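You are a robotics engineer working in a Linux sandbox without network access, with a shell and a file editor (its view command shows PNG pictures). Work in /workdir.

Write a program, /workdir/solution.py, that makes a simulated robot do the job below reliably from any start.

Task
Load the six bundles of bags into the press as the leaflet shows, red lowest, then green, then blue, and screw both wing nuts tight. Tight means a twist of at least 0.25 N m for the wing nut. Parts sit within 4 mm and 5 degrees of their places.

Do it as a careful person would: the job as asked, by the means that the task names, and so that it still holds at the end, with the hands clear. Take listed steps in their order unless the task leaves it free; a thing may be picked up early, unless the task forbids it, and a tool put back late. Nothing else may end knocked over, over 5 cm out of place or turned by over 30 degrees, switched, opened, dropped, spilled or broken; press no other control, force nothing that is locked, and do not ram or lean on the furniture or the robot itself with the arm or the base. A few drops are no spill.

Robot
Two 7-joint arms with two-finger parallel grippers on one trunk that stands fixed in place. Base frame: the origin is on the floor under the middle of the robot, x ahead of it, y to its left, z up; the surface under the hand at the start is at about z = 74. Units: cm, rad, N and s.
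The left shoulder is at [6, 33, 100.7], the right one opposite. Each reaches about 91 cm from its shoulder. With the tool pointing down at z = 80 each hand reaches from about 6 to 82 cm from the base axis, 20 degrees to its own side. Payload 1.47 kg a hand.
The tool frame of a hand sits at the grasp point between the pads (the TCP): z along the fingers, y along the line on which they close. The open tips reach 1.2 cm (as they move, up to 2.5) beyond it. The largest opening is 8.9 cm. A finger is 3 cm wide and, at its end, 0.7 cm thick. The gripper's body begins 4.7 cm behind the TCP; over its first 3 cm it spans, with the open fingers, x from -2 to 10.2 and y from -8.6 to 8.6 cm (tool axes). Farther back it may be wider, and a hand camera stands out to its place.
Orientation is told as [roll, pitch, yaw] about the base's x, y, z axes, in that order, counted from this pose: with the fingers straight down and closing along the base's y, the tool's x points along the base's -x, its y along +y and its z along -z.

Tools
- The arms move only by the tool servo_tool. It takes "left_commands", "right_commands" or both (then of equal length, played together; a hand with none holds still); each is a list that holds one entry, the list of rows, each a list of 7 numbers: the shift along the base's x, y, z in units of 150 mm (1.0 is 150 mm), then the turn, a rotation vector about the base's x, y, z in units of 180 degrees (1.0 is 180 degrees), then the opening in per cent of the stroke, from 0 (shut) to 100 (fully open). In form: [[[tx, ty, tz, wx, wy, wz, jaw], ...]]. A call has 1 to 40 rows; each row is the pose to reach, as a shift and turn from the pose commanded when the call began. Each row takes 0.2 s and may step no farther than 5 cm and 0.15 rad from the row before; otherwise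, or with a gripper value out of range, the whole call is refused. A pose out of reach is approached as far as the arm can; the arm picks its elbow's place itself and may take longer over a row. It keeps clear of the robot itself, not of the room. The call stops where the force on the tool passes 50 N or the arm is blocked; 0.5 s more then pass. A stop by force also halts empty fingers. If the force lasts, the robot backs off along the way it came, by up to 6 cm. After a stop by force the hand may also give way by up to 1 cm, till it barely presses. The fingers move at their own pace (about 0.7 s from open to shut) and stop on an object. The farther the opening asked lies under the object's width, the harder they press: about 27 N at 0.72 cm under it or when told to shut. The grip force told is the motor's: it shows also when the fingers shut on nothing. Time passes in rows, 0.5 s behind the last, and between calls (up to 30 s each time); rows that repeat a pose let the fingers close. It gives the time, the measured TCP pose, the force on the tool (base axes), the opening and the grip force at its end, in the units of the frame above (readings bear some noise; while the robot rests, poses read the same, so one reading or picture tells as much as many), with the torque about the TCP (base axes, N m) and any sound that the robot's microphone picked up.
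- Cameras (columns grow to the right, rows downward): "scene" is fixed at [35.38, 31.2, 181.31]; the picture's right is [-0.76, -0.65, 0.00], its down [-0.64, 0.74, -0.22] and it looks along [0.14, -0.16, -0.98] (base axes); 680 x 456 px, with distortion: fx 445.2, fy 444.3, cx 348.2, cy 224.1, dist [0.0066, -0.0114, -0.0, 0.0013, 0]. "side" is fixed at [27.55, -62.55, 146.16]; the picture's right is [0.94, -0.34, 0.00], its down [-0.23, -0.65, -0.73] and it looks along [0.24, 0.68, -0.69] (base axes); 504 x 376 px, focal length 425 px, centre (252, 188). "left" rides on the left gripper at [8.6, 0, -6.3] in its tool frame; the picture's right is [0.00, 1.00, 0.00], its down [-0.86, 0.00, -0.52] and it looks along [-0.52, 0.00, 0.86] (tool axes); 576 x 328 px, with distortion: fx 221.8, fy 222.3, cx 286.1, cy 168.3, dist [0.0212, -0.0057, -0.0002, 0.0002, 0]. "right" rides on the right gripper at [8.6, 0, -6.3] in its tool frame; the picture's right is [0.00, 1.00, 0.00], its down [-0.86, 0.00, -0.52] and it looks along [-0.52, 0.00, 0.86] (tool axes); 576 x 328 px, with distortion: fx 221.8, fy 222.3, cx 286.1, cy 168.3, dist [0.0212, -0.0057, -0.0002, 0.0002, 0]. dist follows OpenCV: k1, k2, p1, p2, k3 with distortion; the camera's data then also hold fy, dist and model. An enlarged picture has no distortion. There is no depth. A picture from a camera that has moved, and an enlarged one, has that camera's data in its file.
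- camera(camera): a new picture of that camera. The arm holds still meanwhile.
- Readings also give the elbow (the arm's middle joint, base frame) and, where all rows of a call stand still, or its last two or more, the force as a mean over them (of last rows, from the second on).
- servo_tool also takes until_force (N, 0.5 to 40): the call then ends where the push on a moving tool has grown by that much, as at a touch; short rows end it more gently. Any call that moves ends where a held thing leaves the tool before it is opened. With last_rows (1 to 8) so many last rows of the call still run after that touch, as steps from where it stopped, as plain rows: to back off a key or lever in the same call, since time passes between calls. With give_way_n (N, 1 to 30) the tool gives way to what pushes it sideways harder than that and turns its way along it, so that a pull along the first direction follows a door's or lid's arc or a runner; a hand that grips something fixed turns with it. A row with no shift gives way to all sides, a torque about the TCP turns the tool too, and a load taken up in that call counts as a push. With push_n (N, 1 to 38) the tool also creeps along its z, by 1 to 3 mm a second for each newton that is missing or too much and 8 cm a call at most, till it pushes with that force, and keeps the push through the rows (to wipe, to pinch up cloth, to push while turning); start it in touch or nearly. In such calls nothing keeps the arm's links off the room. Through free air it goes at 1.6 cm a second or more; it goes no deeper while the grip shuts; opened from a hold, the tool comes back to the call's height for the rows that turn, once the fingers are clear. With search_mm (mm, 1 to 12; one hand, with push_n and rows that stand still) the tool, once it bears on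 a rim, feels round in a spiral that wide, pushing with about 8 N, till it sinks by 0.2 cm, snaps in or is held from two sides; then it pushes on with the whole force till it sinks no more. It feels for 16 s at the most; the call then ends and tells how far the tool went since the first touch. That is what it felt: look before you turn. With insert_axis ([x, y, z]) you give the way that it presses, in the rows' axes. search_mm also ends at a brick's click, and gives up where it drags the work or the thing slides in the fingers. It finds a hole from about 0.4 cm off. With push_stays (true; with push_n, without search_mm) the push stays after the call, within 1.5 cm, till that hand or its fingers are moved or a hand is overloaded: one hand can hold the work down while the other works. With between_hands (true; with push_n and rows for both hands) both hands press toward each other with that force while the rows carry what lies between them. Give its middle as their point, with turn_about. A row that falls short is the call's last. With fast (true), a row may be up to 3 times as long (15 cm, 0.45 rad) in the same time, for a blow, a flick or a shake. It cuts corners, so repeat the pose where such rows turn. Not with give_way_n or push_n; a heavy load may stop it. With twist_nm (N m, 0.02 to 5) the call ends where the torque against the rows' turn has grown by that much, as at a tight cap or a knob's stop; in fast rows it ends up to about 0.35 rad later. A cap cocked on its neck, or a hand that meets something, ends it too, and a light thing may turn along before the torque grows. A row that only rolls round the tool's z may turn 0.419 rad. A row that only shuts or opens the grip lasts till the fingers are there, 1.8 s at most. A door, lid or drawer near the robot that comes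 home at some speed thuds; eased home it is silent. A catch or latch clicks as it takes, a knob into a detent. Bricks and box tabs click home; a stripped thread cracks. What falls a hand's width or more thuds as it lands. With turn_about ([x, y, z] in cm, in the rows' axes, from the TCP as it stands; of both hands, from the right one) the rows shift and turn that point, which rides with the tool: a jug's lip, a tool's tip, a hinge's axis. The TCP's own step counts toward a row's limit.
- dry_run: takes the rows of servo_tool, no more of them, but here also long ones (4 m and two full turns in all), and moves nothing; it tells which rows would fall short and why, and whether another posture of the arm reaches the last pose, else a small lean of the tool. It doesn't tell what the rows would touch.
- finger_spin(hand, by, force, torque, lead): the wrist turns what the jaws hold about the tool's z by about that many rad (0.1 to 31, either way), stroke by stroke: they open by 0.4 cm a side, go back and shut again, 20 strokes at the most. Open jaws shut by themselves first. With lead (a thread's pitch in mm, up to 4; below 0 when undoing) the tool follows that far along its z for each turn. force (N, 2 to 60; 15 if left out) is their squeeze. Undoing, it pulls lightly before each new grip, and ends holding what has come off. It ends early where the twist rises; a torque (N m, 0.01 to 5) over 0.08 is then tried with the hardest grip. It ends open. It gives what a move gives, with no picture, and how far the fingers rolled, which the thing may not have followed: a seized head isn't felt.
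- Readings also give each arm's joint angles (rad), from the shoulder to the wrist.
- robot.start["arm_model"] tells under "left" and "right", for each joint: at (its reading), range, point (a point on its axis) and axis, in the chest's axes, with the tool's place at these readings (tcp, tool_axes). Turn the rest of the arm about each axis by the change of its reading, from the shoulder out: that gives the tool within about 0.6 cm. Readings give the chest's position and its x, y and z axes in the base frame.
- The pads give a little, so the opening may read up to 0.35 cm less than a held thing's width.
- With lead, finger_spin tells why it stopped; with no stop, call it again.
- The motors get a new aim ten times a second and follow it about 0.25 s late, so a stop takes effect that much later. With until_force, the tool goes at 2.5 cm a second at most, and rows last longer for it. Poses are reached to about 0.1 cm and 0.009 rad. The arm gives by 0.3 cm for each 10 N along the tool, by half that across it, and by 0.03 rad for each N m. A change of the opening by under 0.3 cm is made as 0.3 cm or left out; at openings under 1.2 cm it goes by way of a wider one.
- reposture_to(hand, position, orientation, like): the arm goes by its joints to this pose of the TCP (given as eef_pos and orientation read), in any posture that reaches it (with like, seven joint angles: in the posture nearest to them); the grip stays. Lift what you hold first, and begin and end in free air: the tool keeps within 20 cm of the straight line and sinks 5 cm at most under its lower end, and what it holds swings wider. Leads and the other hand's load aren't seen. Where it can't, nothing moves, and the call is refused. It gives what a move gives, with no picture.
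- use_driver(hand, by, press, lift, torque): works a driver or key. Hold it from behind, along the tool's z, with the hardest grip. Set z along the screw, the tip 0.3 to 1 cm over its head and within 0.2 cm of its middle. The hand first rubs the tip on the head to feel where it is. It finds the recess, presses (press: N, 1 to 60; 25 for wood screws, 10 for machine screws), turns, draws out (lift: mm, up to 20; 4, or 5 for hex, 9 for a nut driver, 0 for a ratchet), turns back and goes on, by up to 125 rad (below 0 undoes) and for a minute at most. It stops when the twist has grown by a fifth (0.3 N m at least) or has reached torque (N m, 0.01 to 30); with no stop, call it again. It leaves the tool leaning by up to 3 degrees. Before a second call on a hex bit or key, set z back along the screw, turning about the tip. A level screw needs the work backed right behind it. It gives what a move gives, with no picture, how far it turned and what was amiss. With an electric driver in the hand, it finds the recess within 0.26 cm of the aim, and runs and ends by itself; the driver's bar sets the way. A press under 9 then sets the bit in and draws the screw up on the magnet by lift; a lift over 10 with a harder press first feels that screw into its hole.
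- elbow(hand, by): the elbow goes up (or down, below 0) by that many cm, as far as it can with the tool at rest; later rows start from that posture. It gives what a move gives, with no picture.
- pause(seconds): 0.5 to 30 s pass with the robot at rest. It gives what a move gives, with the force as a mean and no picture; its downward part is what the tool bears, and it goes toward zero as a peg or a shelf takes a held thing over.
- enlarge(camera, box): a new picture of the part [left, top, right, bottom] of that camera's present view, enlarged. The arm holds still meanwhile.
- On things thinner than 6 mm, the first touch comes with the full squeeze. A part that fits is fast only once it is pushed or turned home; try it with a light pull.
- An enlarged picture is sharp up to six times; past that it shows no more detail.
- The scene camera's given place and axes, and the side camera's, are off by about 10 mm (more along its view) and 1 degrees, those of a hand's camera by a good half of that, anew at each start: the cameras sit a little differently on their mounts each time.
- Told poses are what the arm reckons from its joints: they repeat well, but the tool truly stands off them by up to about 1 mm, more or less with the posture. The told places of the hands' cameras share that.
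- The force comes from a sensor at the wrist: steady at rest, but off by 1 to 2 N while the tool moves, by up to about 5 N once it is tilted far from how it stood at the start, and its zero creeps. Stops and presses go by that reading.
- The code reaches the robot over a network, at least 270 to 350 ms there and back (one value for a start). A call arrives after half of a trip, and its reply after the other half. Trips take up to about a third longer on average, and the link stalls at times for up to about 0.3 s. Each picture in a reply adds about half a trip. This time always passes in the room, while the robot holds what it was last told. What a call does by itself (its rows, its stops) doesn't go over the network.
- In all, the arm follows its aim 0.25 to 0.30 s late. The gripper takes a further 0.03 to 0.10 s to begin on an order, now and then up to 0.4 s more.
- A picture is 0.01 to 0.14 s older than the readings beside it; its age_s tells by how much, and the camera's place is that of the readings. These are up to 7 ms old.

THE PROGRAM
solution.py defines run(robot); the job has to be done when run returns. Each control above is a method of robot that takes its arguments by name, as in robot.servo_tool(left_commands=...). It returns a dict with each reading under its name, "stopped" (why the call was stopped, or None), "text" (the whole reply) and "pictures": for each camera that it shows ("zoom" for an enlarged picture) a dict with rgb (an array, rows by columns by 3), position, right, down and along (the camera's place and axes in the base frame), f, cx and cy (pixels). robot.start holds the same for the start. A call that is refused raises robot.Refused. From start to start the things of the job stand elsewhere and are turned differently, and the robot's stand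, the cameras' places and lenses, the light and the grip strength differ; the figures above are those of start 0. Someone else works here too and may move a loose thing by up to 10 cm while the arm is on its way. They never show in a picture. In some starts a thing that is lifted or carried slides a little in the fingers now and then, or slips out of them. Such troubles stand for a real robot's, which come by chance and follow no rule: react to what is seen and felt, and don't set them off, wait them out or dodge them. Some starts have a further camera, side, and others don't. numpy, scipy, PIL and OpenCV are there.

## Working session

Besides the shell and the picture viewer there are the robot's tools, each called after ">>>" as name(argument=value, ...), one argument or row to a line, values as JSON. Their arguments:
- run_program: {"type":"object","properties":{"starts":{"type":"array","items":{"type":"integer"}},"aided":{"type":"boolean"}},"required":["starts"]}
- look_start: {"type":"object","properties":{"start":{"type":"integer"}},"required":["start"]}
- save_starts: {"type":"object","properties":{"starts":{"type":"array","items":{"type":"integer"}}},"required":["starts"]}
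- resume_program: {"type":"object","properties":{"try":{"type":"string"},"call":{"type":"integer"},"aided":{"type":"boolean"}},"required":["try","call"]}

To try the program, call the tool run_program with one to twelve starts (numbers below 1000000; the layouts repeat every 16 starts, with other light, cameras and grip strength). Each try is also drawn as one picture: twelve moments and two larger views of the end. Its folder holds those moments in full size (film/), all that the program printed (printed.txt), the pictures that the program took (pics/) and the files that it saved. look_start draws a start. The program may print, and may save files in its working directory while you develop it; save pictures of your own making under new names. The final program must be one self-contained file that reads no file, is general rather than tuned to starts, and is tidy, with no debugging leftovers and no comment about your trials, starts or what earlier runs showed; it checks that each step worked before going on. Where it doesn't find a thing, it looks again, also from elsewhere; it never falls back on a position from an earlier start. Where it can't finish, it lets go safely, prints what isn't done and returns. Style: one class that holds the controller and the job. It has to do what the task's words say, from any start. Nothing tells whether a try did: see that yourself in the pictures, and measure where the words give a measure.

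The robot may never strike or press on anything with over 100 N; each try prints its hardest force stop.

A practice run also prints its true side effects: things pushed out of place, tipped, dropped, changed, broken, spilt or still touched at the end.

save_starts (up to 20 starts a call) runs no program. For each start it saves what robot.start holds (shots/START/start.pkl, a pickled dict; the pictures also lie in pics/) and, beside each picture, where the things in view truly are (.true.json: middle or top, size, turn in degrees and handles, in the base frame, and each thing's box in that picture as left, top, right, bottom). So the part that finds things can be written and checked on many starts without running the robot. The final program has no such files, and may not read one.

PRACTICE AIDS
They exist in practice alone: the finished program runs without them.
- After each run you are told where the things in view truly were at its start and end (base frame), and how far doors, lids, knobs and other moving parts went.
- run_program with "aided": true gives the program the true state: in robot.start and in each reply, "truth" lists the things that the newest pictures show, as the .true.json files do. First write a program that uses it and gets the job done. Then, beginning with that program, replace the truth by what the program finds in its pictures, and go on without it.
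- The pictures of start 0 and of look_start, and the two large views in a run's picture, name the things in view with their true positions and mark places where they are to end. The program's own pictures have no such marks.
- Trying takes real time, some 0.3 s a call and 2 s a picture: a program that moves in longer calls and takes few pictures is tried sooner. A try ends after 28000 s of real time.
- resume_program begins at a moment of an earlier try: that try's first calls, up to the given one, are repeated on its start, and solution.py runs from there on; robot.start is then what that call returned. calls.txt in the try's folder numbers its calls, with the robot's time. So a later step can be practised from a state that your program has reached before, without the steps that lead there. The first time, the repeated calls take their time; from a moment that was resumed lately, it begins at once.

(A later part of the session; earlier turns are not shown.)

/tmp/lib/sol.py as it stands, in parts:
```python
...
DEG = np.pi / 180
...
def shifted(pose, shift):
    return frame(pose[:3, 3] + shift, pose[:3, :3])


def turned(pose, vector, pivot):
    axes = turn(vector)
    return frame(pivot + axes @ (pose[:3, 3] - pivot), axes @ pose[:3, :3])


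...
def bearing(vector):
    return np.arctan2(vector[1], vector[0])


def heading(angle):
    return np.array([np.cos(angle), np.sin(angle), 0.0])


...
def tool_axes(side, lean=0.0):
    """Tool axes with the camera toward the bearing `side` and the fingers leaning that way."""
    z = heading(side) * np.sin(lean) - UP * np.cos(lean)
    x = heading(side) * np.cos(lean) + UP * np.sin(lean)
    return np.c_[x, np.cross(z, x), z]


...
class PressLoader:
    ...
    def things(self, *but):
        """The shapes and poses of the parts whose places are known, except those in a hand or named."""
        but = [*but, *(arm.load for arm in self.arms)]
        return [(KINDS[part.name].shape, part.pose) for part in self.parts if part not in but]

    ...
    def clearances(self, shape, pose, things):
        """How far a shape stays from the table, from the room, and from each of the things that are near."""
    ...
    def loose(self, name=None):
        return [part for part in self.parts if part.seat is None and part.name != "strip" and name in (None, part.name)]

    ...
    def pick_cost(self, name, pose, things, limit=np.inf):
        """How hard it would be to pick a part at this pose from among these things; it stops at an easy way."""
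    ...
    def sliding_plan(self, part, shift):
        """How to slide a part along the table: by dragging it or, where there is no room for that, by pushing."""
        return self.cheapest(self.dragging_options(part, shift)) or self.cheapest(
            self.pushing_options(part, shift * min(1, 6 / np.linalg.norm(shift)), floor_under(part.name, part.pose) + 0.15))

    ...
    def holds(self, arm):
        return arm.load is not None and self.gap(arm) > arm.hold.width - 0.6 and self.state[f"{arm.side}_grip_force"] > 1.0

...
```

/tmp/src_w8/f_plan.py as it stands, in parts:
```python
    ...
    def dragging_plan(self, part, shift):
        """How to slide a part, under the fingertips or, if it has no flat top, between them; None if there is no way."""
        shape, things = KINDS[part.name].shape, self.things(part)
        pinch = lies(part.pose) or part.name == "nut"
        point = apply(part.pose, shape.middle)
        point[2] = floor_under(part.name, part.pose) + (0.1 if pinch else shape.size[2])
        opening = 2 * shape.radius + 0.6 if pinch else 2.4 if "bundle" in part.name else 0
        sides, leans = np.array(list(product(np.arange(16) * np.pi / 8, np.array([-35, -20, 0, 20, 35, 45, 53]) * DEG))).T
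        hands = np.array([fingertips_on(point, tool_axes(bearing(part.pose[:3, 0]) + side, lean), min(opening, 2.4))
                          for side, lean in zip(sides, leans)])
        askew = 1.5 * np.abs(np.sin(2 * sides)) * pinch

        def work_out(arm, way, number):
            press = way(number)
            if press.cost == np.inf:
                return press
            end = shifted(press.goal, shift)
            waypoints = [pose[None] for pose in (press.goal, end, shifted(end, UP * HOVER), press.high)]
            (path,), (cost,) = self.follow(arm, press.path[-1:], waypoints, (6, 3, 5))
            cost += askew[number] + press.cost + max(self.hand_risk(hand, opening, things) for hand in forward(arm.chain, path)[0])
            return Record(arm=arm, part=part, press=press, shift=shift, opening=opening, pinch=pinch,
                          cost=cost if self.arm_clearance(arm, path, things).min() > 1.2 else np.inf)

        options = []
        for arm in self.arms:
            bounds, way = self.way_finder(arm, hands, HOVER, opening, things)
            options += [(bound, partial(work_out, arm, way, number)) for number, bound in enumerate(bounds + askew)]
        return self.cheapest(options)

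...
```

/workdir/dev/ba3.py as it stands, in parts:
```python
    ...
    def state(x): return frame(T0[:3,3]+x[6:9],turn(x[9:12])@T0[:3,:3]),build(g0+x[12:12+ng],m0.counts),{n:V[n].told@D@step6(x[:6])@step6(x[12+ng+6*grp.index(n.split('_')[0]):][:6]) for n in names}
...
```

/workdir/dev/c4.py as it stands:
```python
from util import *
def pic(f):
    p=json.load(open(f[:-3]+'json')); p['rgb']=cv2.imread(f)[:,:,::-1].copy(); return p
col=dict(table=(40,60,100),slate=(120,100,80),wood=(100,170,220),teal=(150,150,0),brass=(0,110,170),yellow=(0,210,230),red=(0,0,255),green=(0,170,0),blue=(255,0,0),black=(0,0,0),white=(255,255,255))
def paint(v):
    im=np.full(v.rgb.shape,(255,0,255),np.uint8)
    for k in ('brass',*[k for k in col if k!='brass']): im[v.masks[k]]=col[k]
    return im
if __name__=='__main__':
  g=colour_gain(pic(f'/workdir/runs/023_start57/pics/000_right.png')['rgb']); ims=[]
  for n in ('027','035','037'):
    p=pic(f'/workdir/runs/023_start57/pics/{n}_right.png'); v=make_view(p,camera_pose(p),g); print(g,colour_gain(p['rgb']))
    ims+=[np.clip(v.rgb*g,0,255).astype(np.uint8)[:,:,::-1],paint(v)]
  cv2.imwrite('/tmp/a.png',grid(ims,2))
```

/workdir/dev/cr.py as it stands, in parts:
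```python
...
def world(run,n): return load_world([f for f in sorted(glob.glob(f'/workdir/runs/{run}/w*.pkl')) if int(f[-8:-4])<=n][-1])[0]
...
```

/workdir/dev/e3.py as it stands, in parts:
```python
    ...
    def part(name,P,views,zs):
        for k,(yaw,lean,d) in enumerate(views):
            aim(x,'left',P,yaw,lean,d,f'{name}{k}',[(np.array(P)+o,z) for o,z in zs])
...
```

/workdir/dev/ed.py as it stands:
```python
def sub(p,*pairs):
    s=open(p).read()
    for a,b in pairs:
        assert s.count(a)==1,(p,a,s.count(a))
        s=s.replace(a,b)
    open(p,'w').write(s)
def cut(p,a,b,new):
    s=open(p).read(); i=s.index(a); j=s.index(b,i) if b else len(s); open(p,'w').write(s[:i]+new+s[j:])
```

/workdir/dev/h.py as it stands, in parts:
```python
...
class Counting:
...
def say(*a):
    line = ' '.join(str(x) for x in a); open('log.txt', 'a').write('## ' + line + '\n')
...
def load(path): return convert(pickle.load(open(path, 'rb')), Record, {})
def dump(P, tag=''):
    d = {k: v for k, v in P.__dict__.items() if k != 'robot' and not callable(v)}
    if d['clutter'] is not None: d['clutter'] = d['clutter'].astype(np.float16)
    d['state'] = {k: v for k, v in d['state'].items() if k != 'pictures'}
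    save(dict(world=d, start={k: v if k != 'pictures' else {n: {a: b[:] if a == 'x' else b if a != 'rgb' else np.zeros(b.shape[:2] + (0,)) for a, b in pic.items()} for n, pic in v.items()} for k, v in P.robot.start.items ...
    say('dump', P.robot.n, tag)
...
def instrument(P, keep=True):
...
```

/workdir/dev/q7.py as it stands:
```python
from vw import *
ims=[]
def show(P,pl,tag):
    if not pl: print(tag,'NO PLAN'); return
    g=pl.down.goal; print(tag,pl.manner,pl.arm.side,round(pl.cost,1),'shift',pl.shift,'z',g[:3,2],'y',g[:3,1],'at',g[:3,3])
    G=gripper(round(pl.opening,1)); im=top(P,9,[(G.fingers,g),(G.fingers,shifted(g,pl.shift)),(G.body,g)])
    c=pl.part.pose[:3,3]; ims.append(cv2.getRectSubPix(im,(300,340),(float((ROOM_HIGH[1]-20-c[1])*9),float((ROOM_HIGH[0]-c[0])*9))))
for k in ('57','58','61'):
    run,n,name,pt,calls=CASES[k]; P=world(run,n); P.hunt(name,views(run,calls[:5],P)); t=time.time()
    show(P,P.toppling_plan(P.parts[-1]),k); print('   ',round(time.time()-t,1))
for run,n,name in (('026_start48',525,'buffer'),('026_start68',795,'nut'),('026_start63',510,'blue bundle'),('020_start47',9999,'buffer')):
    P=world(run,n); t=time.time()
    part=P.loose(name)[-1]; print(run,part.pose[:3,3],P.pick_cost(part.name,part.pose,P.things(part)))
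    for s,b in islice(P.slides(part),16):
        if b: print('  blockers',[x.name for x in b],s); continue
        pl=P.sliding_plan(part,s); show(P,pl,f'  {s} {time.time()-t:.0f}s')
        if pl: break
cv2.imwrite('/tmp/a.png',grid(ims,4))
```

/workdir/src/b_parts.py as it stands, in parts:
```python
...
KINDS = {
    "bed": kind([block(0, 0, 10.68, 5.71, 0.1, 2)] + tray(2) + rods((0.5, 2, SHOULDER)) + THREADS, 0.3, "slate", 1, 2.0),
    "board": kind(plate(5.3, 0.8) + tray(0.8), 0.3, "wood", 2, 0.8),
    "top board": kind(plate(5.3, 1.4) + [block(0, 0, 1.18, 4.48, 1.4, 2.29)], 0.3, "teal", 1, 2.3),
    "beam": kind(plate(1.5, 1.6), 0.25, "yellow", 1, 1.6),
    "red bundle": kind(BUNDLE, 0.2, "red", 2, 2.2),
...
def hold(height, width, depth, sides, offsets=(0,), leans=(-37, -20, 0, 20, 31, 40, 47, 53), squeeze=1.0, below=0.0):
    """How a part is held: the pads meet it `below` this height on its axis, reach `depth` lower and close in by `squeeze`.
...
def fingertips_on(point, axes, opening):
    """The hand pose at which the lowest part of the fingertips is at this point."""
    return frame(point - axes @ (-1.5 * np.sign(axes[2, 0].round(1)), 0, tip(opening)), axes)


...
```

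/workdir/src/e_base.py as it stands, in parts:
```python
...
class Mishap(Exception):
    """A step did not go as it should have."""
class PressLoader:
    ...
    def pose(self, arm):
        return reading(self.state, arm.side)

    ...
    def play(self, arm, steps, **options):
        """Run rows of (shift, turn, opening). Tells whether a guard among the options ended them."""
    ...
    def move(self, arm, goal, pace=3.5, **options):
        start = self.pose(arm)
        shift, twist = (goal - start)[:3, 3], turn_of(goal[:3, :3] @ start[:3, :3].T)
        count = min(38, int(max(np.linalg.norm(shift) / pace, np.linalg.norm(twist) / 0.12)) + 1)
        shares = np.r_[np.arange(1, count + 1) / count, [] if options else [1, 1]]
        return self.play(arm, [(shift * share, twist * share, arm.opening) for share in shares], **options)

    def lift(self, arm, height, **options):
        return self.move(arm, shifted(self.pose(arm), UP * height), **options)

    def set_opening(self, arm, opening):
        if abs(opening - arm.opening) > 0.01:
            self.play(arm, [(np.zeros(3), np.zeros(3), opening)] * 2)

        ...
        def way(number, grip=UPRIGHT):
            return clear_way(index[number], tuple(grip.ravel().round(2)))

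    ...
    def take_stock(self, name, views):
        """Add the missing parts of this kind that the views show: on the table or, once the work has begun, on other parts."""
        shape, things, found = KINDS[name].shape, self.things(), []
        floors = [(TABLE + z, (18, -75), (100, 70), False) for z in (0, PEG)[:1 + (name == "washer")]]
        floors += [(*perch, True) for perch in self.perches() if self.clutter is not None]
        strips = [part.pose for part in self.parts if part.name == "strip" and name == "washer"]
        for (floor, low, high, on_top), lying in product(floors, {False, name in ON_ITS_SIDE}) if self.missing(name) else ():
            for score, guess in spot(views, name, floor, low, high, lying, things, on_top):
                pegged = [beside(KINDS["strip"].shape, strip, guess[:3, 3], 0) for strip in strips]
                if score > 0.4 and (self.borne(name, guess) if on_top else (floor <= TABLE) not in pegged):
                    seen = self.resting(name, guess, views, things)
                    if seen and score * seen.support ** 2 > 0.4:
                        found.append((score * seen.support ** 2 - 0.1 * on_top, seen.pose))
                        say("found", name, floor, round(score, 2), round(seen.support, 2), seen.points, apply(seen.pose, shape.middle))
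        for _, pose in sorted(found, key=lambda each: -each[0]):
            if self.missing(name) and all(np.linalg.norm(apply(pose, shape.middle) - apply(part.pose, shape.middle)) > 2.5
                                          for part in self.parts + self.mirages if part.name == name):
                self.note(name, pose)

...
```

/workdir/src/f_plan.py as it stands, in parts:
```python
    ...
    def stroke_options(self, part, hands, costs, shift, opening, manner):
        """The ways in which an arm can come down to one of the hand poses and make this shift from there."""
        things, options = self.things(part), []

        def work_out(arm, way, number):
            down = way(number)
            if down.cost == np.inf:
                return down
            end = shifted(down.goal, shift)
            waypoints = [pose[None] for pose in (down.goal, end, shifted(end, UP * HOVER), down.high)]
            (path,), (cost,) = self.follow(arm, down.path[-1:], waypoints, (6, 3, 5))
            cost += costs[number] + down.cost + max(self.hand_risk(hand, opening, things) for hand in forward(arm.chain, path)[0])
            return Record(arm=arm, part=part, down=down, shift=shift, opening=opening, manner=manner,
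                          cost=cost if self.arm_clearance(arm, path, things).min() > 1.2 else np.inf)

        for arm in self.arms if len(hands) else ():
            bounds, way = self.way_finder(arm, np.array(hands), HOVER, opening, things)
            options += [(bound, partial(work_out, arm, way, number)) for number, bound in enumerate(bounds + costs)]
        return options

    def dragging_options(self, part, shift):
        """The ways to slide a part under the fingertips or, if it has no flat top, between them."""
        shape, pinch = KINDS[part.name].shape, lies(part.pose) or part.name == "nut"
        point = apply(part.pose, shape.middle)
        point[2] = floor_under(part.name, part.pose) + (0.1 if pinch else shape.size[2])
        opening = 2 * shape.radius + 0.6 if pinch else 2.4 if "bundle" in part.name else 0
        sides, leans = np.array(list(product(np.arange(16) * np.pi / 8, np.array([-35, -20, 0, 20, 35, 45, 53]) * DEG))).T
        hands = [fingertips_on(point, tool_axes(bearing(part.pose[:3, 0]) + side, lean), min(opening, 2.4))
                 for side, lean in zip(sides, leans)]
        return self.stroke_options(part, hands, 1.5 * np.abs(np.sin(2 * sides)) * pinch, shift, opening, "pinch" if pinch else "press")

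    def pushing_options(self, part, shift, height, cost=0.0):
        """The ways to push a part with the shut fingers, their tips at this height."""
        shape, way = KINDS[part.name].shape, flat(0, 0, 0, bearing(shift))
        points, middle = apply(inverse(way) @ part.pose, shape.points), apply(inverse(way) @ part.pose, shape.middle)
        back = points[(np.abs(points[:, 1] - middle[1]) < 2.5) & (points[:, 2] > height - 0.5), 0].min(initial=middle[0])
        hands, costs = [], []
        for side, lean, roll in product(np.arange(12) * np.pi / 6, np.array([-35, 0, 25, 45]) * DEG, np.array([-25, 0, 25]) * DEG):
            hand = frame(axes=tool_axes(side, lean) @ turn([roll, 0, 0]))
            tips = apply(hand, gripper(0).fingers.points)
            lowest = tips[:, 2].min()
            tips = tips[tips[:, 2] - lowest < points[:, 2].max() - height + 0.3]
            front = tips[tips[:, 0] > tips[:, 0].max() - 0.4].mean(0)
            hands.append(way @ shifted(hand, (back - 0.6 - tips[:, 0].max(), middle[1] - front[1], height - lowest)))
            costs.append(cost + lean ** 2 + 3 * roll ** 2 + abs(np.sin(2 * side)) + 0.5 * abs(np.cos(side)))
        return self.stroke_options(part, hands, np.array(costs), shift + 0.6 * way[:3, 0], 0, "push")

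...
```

View /tmp/a.png

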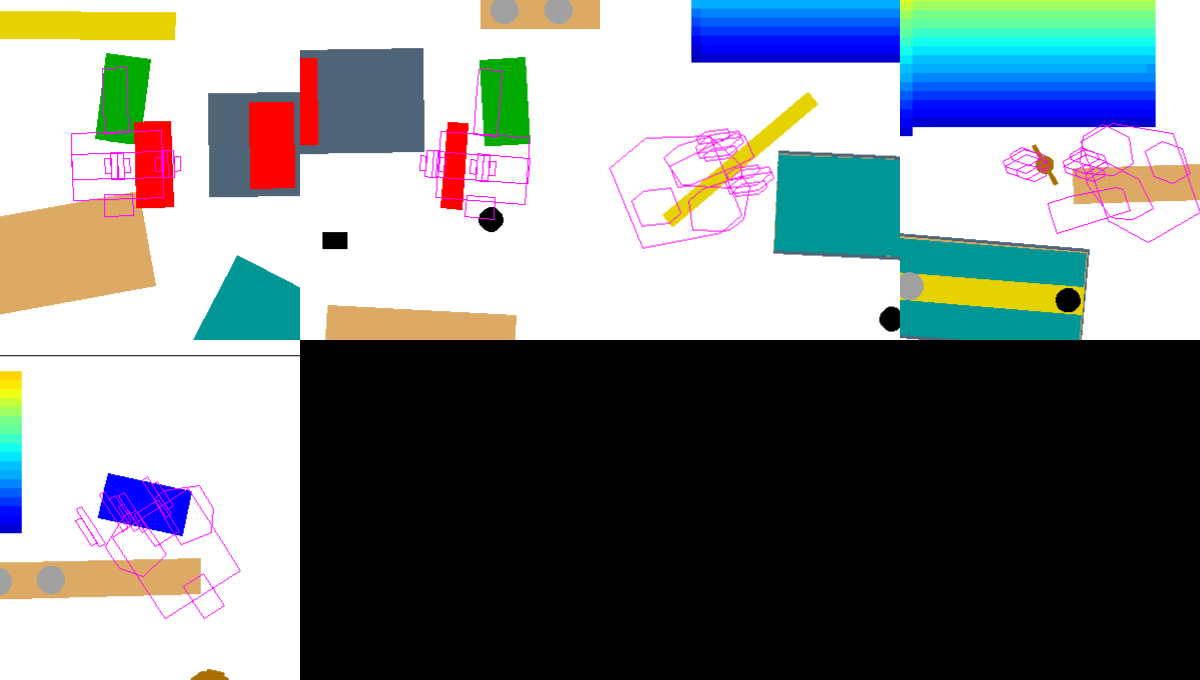

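```bash
cd /workdir/dev; cat > q9.py <<'E'
from vw import *
P=world('020_start47',9999); part=P.loose('buffer')[-1]; shape=KINDS['buffer'].shape; T=P.things(part)
for a in (-170,-150,-145,-140,-135,-130,-120,-100,-90,90,100,110):
    r=[round(float(P.clearances(shape,shifted(part.pose,heading(a*DEG)*l),T)[1:].min()),1) for l in (2,4,6,8,10,12,16,20,24)]
    print(a,r,[round(float(P.pick_cost('buffer',shifted(part.pose,heading(a*DEG)*l),T)),1) for l in (8,12,16,20,24)] if min(r[:5])>0 else '')
for a in (-140,90,100):
    for l in (6,16):
        pl=P.sliding_plan(part,heading(a*DEG)*l); print(a,l,pl and (pl.manner,pl.cost))
E
python q9.py
```

```text
-170 [3.4, 0.9, -0.9, -0.9, -0.9, -0.9, -0.9, 1.0, 25.0] 
-150 [3.1, 1.3, -0.4, 0.1, 1.0, 1.8, 15.2, 18.7, 22.2] 
-145 [3.0, 1.4, 0.1, 0.7, 1.7, 11.2, 14.5, 17.8, 21.2] [4.8, 2.7, 0.0, 2.2, 0.0]
-140 [2.9, 1.6, 0.5, 0.3, 1.6, 10.6, 13.6, 16.8, 20.3] [3.2, 4.6, 3.3, 0.0, 0.0]
-135 [2.8, 1.8, 0.5, -0.2, 1.1, 2.5, 12.7, 15.9, 19.3] 
-130 [2.7, 1.6, 0.1, -0.4, 0.4, 1.7, 11.8, 14.9, 18.3] 
-120 [2.4, 1.2, -0.4, -0.4, -0.4, 0.1, 2.1, 12.9, 16.4] 
-100 [1.7, 0.7, -0.4, -0.4, -0.3, -0.2, -0.4, -0.3, -0.4] 
-90 [1.4, 0.7, -0.4, -0.4, -0.4, -0.4, -0.4, -0.4, -0.4] 
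90 [1.4, 1.4, 1.4, 1.4, 1.4, 1.4, 1.4, 1.4, 1.3] [inf, inf, inf, inf, inf]
100 [1.7, 2.1, 2.4, 2.8, 3.1, 3.5, 4.2, 4.9, 5.1] [inf, inf, inf, 3.9, 0.8]
110 [2.1, 2.8, 3.4, 3.4, 2.1, 1.6, 0.5, -0.6, 2.5] [inf, inf, inf, inf, 0.6]
-140 6 None
-140 16 None
90 6 None
90 16 None
100 6 None
100 16 None
```

```bash
cd /workdir/dev; python - <<'E'
from ed import sub,cut
cut('../src/f_plan.py','        sides, leans = np.array(list(product(np.arange(16)','    def pushing_options(','''        hands, costs = [], []
        for side, lean, short in product(np.arange(16) * np.pi / 8, np.array([-35, -20, 0, 20, 35, 45, 53]) * DEG, (0, 1)):
            ahead = bearing(part.pose[:3, 0]) + side
            if not short or pinch and lean > 0.7:
                hands.append(fingertips_on(point - short * heading(ahead), tool_axes(ahead, lean), min(opening, 2.4)))
                costs.append(1.5 * abs(np.sin(2 * side)) * pinch + 4 * short)
        return self.stroke_options(part, hands, np.array(costs), shift, opening, "pinch" if pinch else "press")

''')
sub('../src/f_plan.py',("for arm in self.arms if len(hands) else ():","for arm in self.arms:"))
sub('q7.py',(",('020_start47',9999,'buffer')",""),("('57','58','61')","()"))
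E
./build.sh; python q7.py
cat > f3.py <<'E'

def run(robot):
    P = PressLoader(Counting(robot, robot.start, 0)); P.robot.limit = 1150
    rng = np.random.default_rng(int(abs(robot.start['left_eef_pos'][1]) * 100))
    for name in ('survey', 'clear_around_press', 'advance', 'recover', 'slide'):
        def wrapped(*a, plain=getattr(P, name), name=name):
            if name == 'slide': say('SLIDE', a[0].manner, a[0].part.name, a[0].shift, round(a[0].cost, 1), a[0].part.pose[2, :3])
            r = plain(*a); dump(P, name + ' ' + ' '.join(getattr(x, 'name', '') for x in a))
            if name == 'survey': instrument(P)
            return r
        setattr(P, name, wrapped)
    P.tighten = lambda: True
    plain_withdraw = P.withdraw; count = {}
    def withdraw(arm):
        if arm.load and arm.way and P.holds(arm) and sys._getframe(1).f_code.co_name == 'pick' and count.get(arm.load.name, 0) < 2 \
                and rng.random() < {'beam': 0.7, 'board': 0.1, 'top board': 0.1}.get(arm.load.name, 0.33):
            count[arm.load.name] = count.get(arm.load.name, 0) + 1
            mode = rng.random(); z = np.zeros(3); long = arm.load.name == 'beam' or 'bundle' in arm.load.name
            if mode < 0.5 and not long:
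                P.lift(arm, arm.way.goal[2, 3] + arm.way.rise - P.pose(arm)[2, 3], pace=1.5)
                shift = (arm.way.high - P.pose(arm))[:3, 3] * rng.random()
            else:
                plain_withdraw(arm)
                d = (P.bed.pose - P.pose(arm))[:3, 3] * (1, 1, 0); shift = d * min(1, 30 / np.linalg.norm(d)) * rng.uniform(0.0, 0.6 if long else 0.9)
            n = int(np.linalg.norm(shift) / 3) + 1
            say('TESTDROP', arm.load.name, round(mode, 2)); print('testdrop', arm.load.name, P.robot.n)
            if long:
                back = P.pose(arm); axis = (back @ arm.grip)[:3, int(arm.load.name != 'beam')]
                sign = np.sign(np.cross(axis, back[:3, 2]) @ (back[:3, 3] - arm.chain.points[0]))
                P.move(arm, shifted(turned(back, sign * axis * 1.0, back[:3, 3]), shift))
                P.set_opening(arm, arm.hold.width + 2.5)
                P.move(arm, back)
            else:
                P.play(arm, [(shift * k / n, z, arm.opening if k < n - 1 else arm.hold.width + 0.7) for k in range(1, n + 1)] + [(shift, z, arm.hold.width + 0.7)])
            raise Mishap('test drop')
        plain_withdraw(arm)
    P.withdraw = withdraw
    try: P.run()
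    except Exception:
        say(traceback.format_exc()); print(traceback.format_exc()[-400:])
    print('calls', P.robot.n, 'time', P.state['time_s'])
E
sed -i 's/^                        say("found".*$//' ../src/e_base.py; python - <<'E'
from ed import sub
sub('/workdir/src/e_base.py',("seen.pose))\n\n        for _, pose","seen.pose))\n        for _, pose"))
E
cd ..; dev/build.sh dev/h.py dev/f3.py; sed -n '/    def search(/,$p' src/e_base.py
```

```text
2017 solution.py
026_start48 [63.242 22.696 75.28 ] inf
  [-0.051  5.     0.   ] 7s NO PLAN
  [-2.16  4.51  0.  ] 10s NO PLAN
  [-0.082  8.     0.   ] 14s NO PLAN
  [-3.455  7.215  0.   ] 17s NO PLAN
  [-6.181  5.079  0.   ] 19s NO PLAN
  [-0.123 11.999  0.   ] 23s NO PLAN
  [-5.183 10.823  0.   ] 26s NO PLAN
  [-9.271  7.619  0.   ] 28s NO PLAN
  [-11.622   2.987   0.   ] 30s pinch left 9.1 shift [-11.622   2.987   0.   ] z [ 0.305 -0.738 -0.602] y [-0.924 -0.382  0.   ] at [63.069 25.288 76.82 ]
026_start68 [75.294 -3.209 74.006] inf
  [1.273 4.835 0.   ] 10s NO PLAN
  [ 0. 20.  0.] 13s push right 6.3 shift [0.  6.6 0. ] z [ 0.174  0.543 -0.821] y [0.874 0.298 0.383] at [75.314 -7.903 77.023]
026_start63 [ 82.635 -28.193  73.982] inf
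  [-1.582  4.743  0.   ] 2s press right 0.4 shift [-1.582  4.743  0.   ] z [ 0.482  0.311 -0.819] y [-0.542  0.841  0.   ] at [ 82.449 -28.312  79.137]
2143 solution.py
    def search(self, near):
        """Look for the missing parts, first around a point and then from ever farther places. Gives the views."""
        near, views = np.r_[near[:2], TABLE], []
        places = level_grid((38, -48), (80, 45), TABLE, 20).reshape(-1, 3)
        places = places[np.argsort(np.linalg.norm(places - near, axis=1))]
        for number, point in enumerate([near, near, *places]):
            if not any(self.missing(layer.name) for layer in LAYERS):
                break
            arms = sorted(self.arms, key=lambda arm: np.linalg.norm(arm.chain.points[0] - point))
            for view in self.views_of(arms[number == 1], point, 38, variety=min(number, 2)):
                views.append(view)
                self.parts = [part for part in self.parts if part not in self.loose() or not self.gone(part, view)]
                for name in KINDS:
                    self.take_stock(name, [view])
            for name in KINDS if number % 4 == 0 and len(views) > 3 and self.clutter is not None else ():
                if self.missing(name):
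                    self.hunt(name, views)
        self.mirages = [part for part in self.mirages if not self.missing(part.name)]
        return views
```

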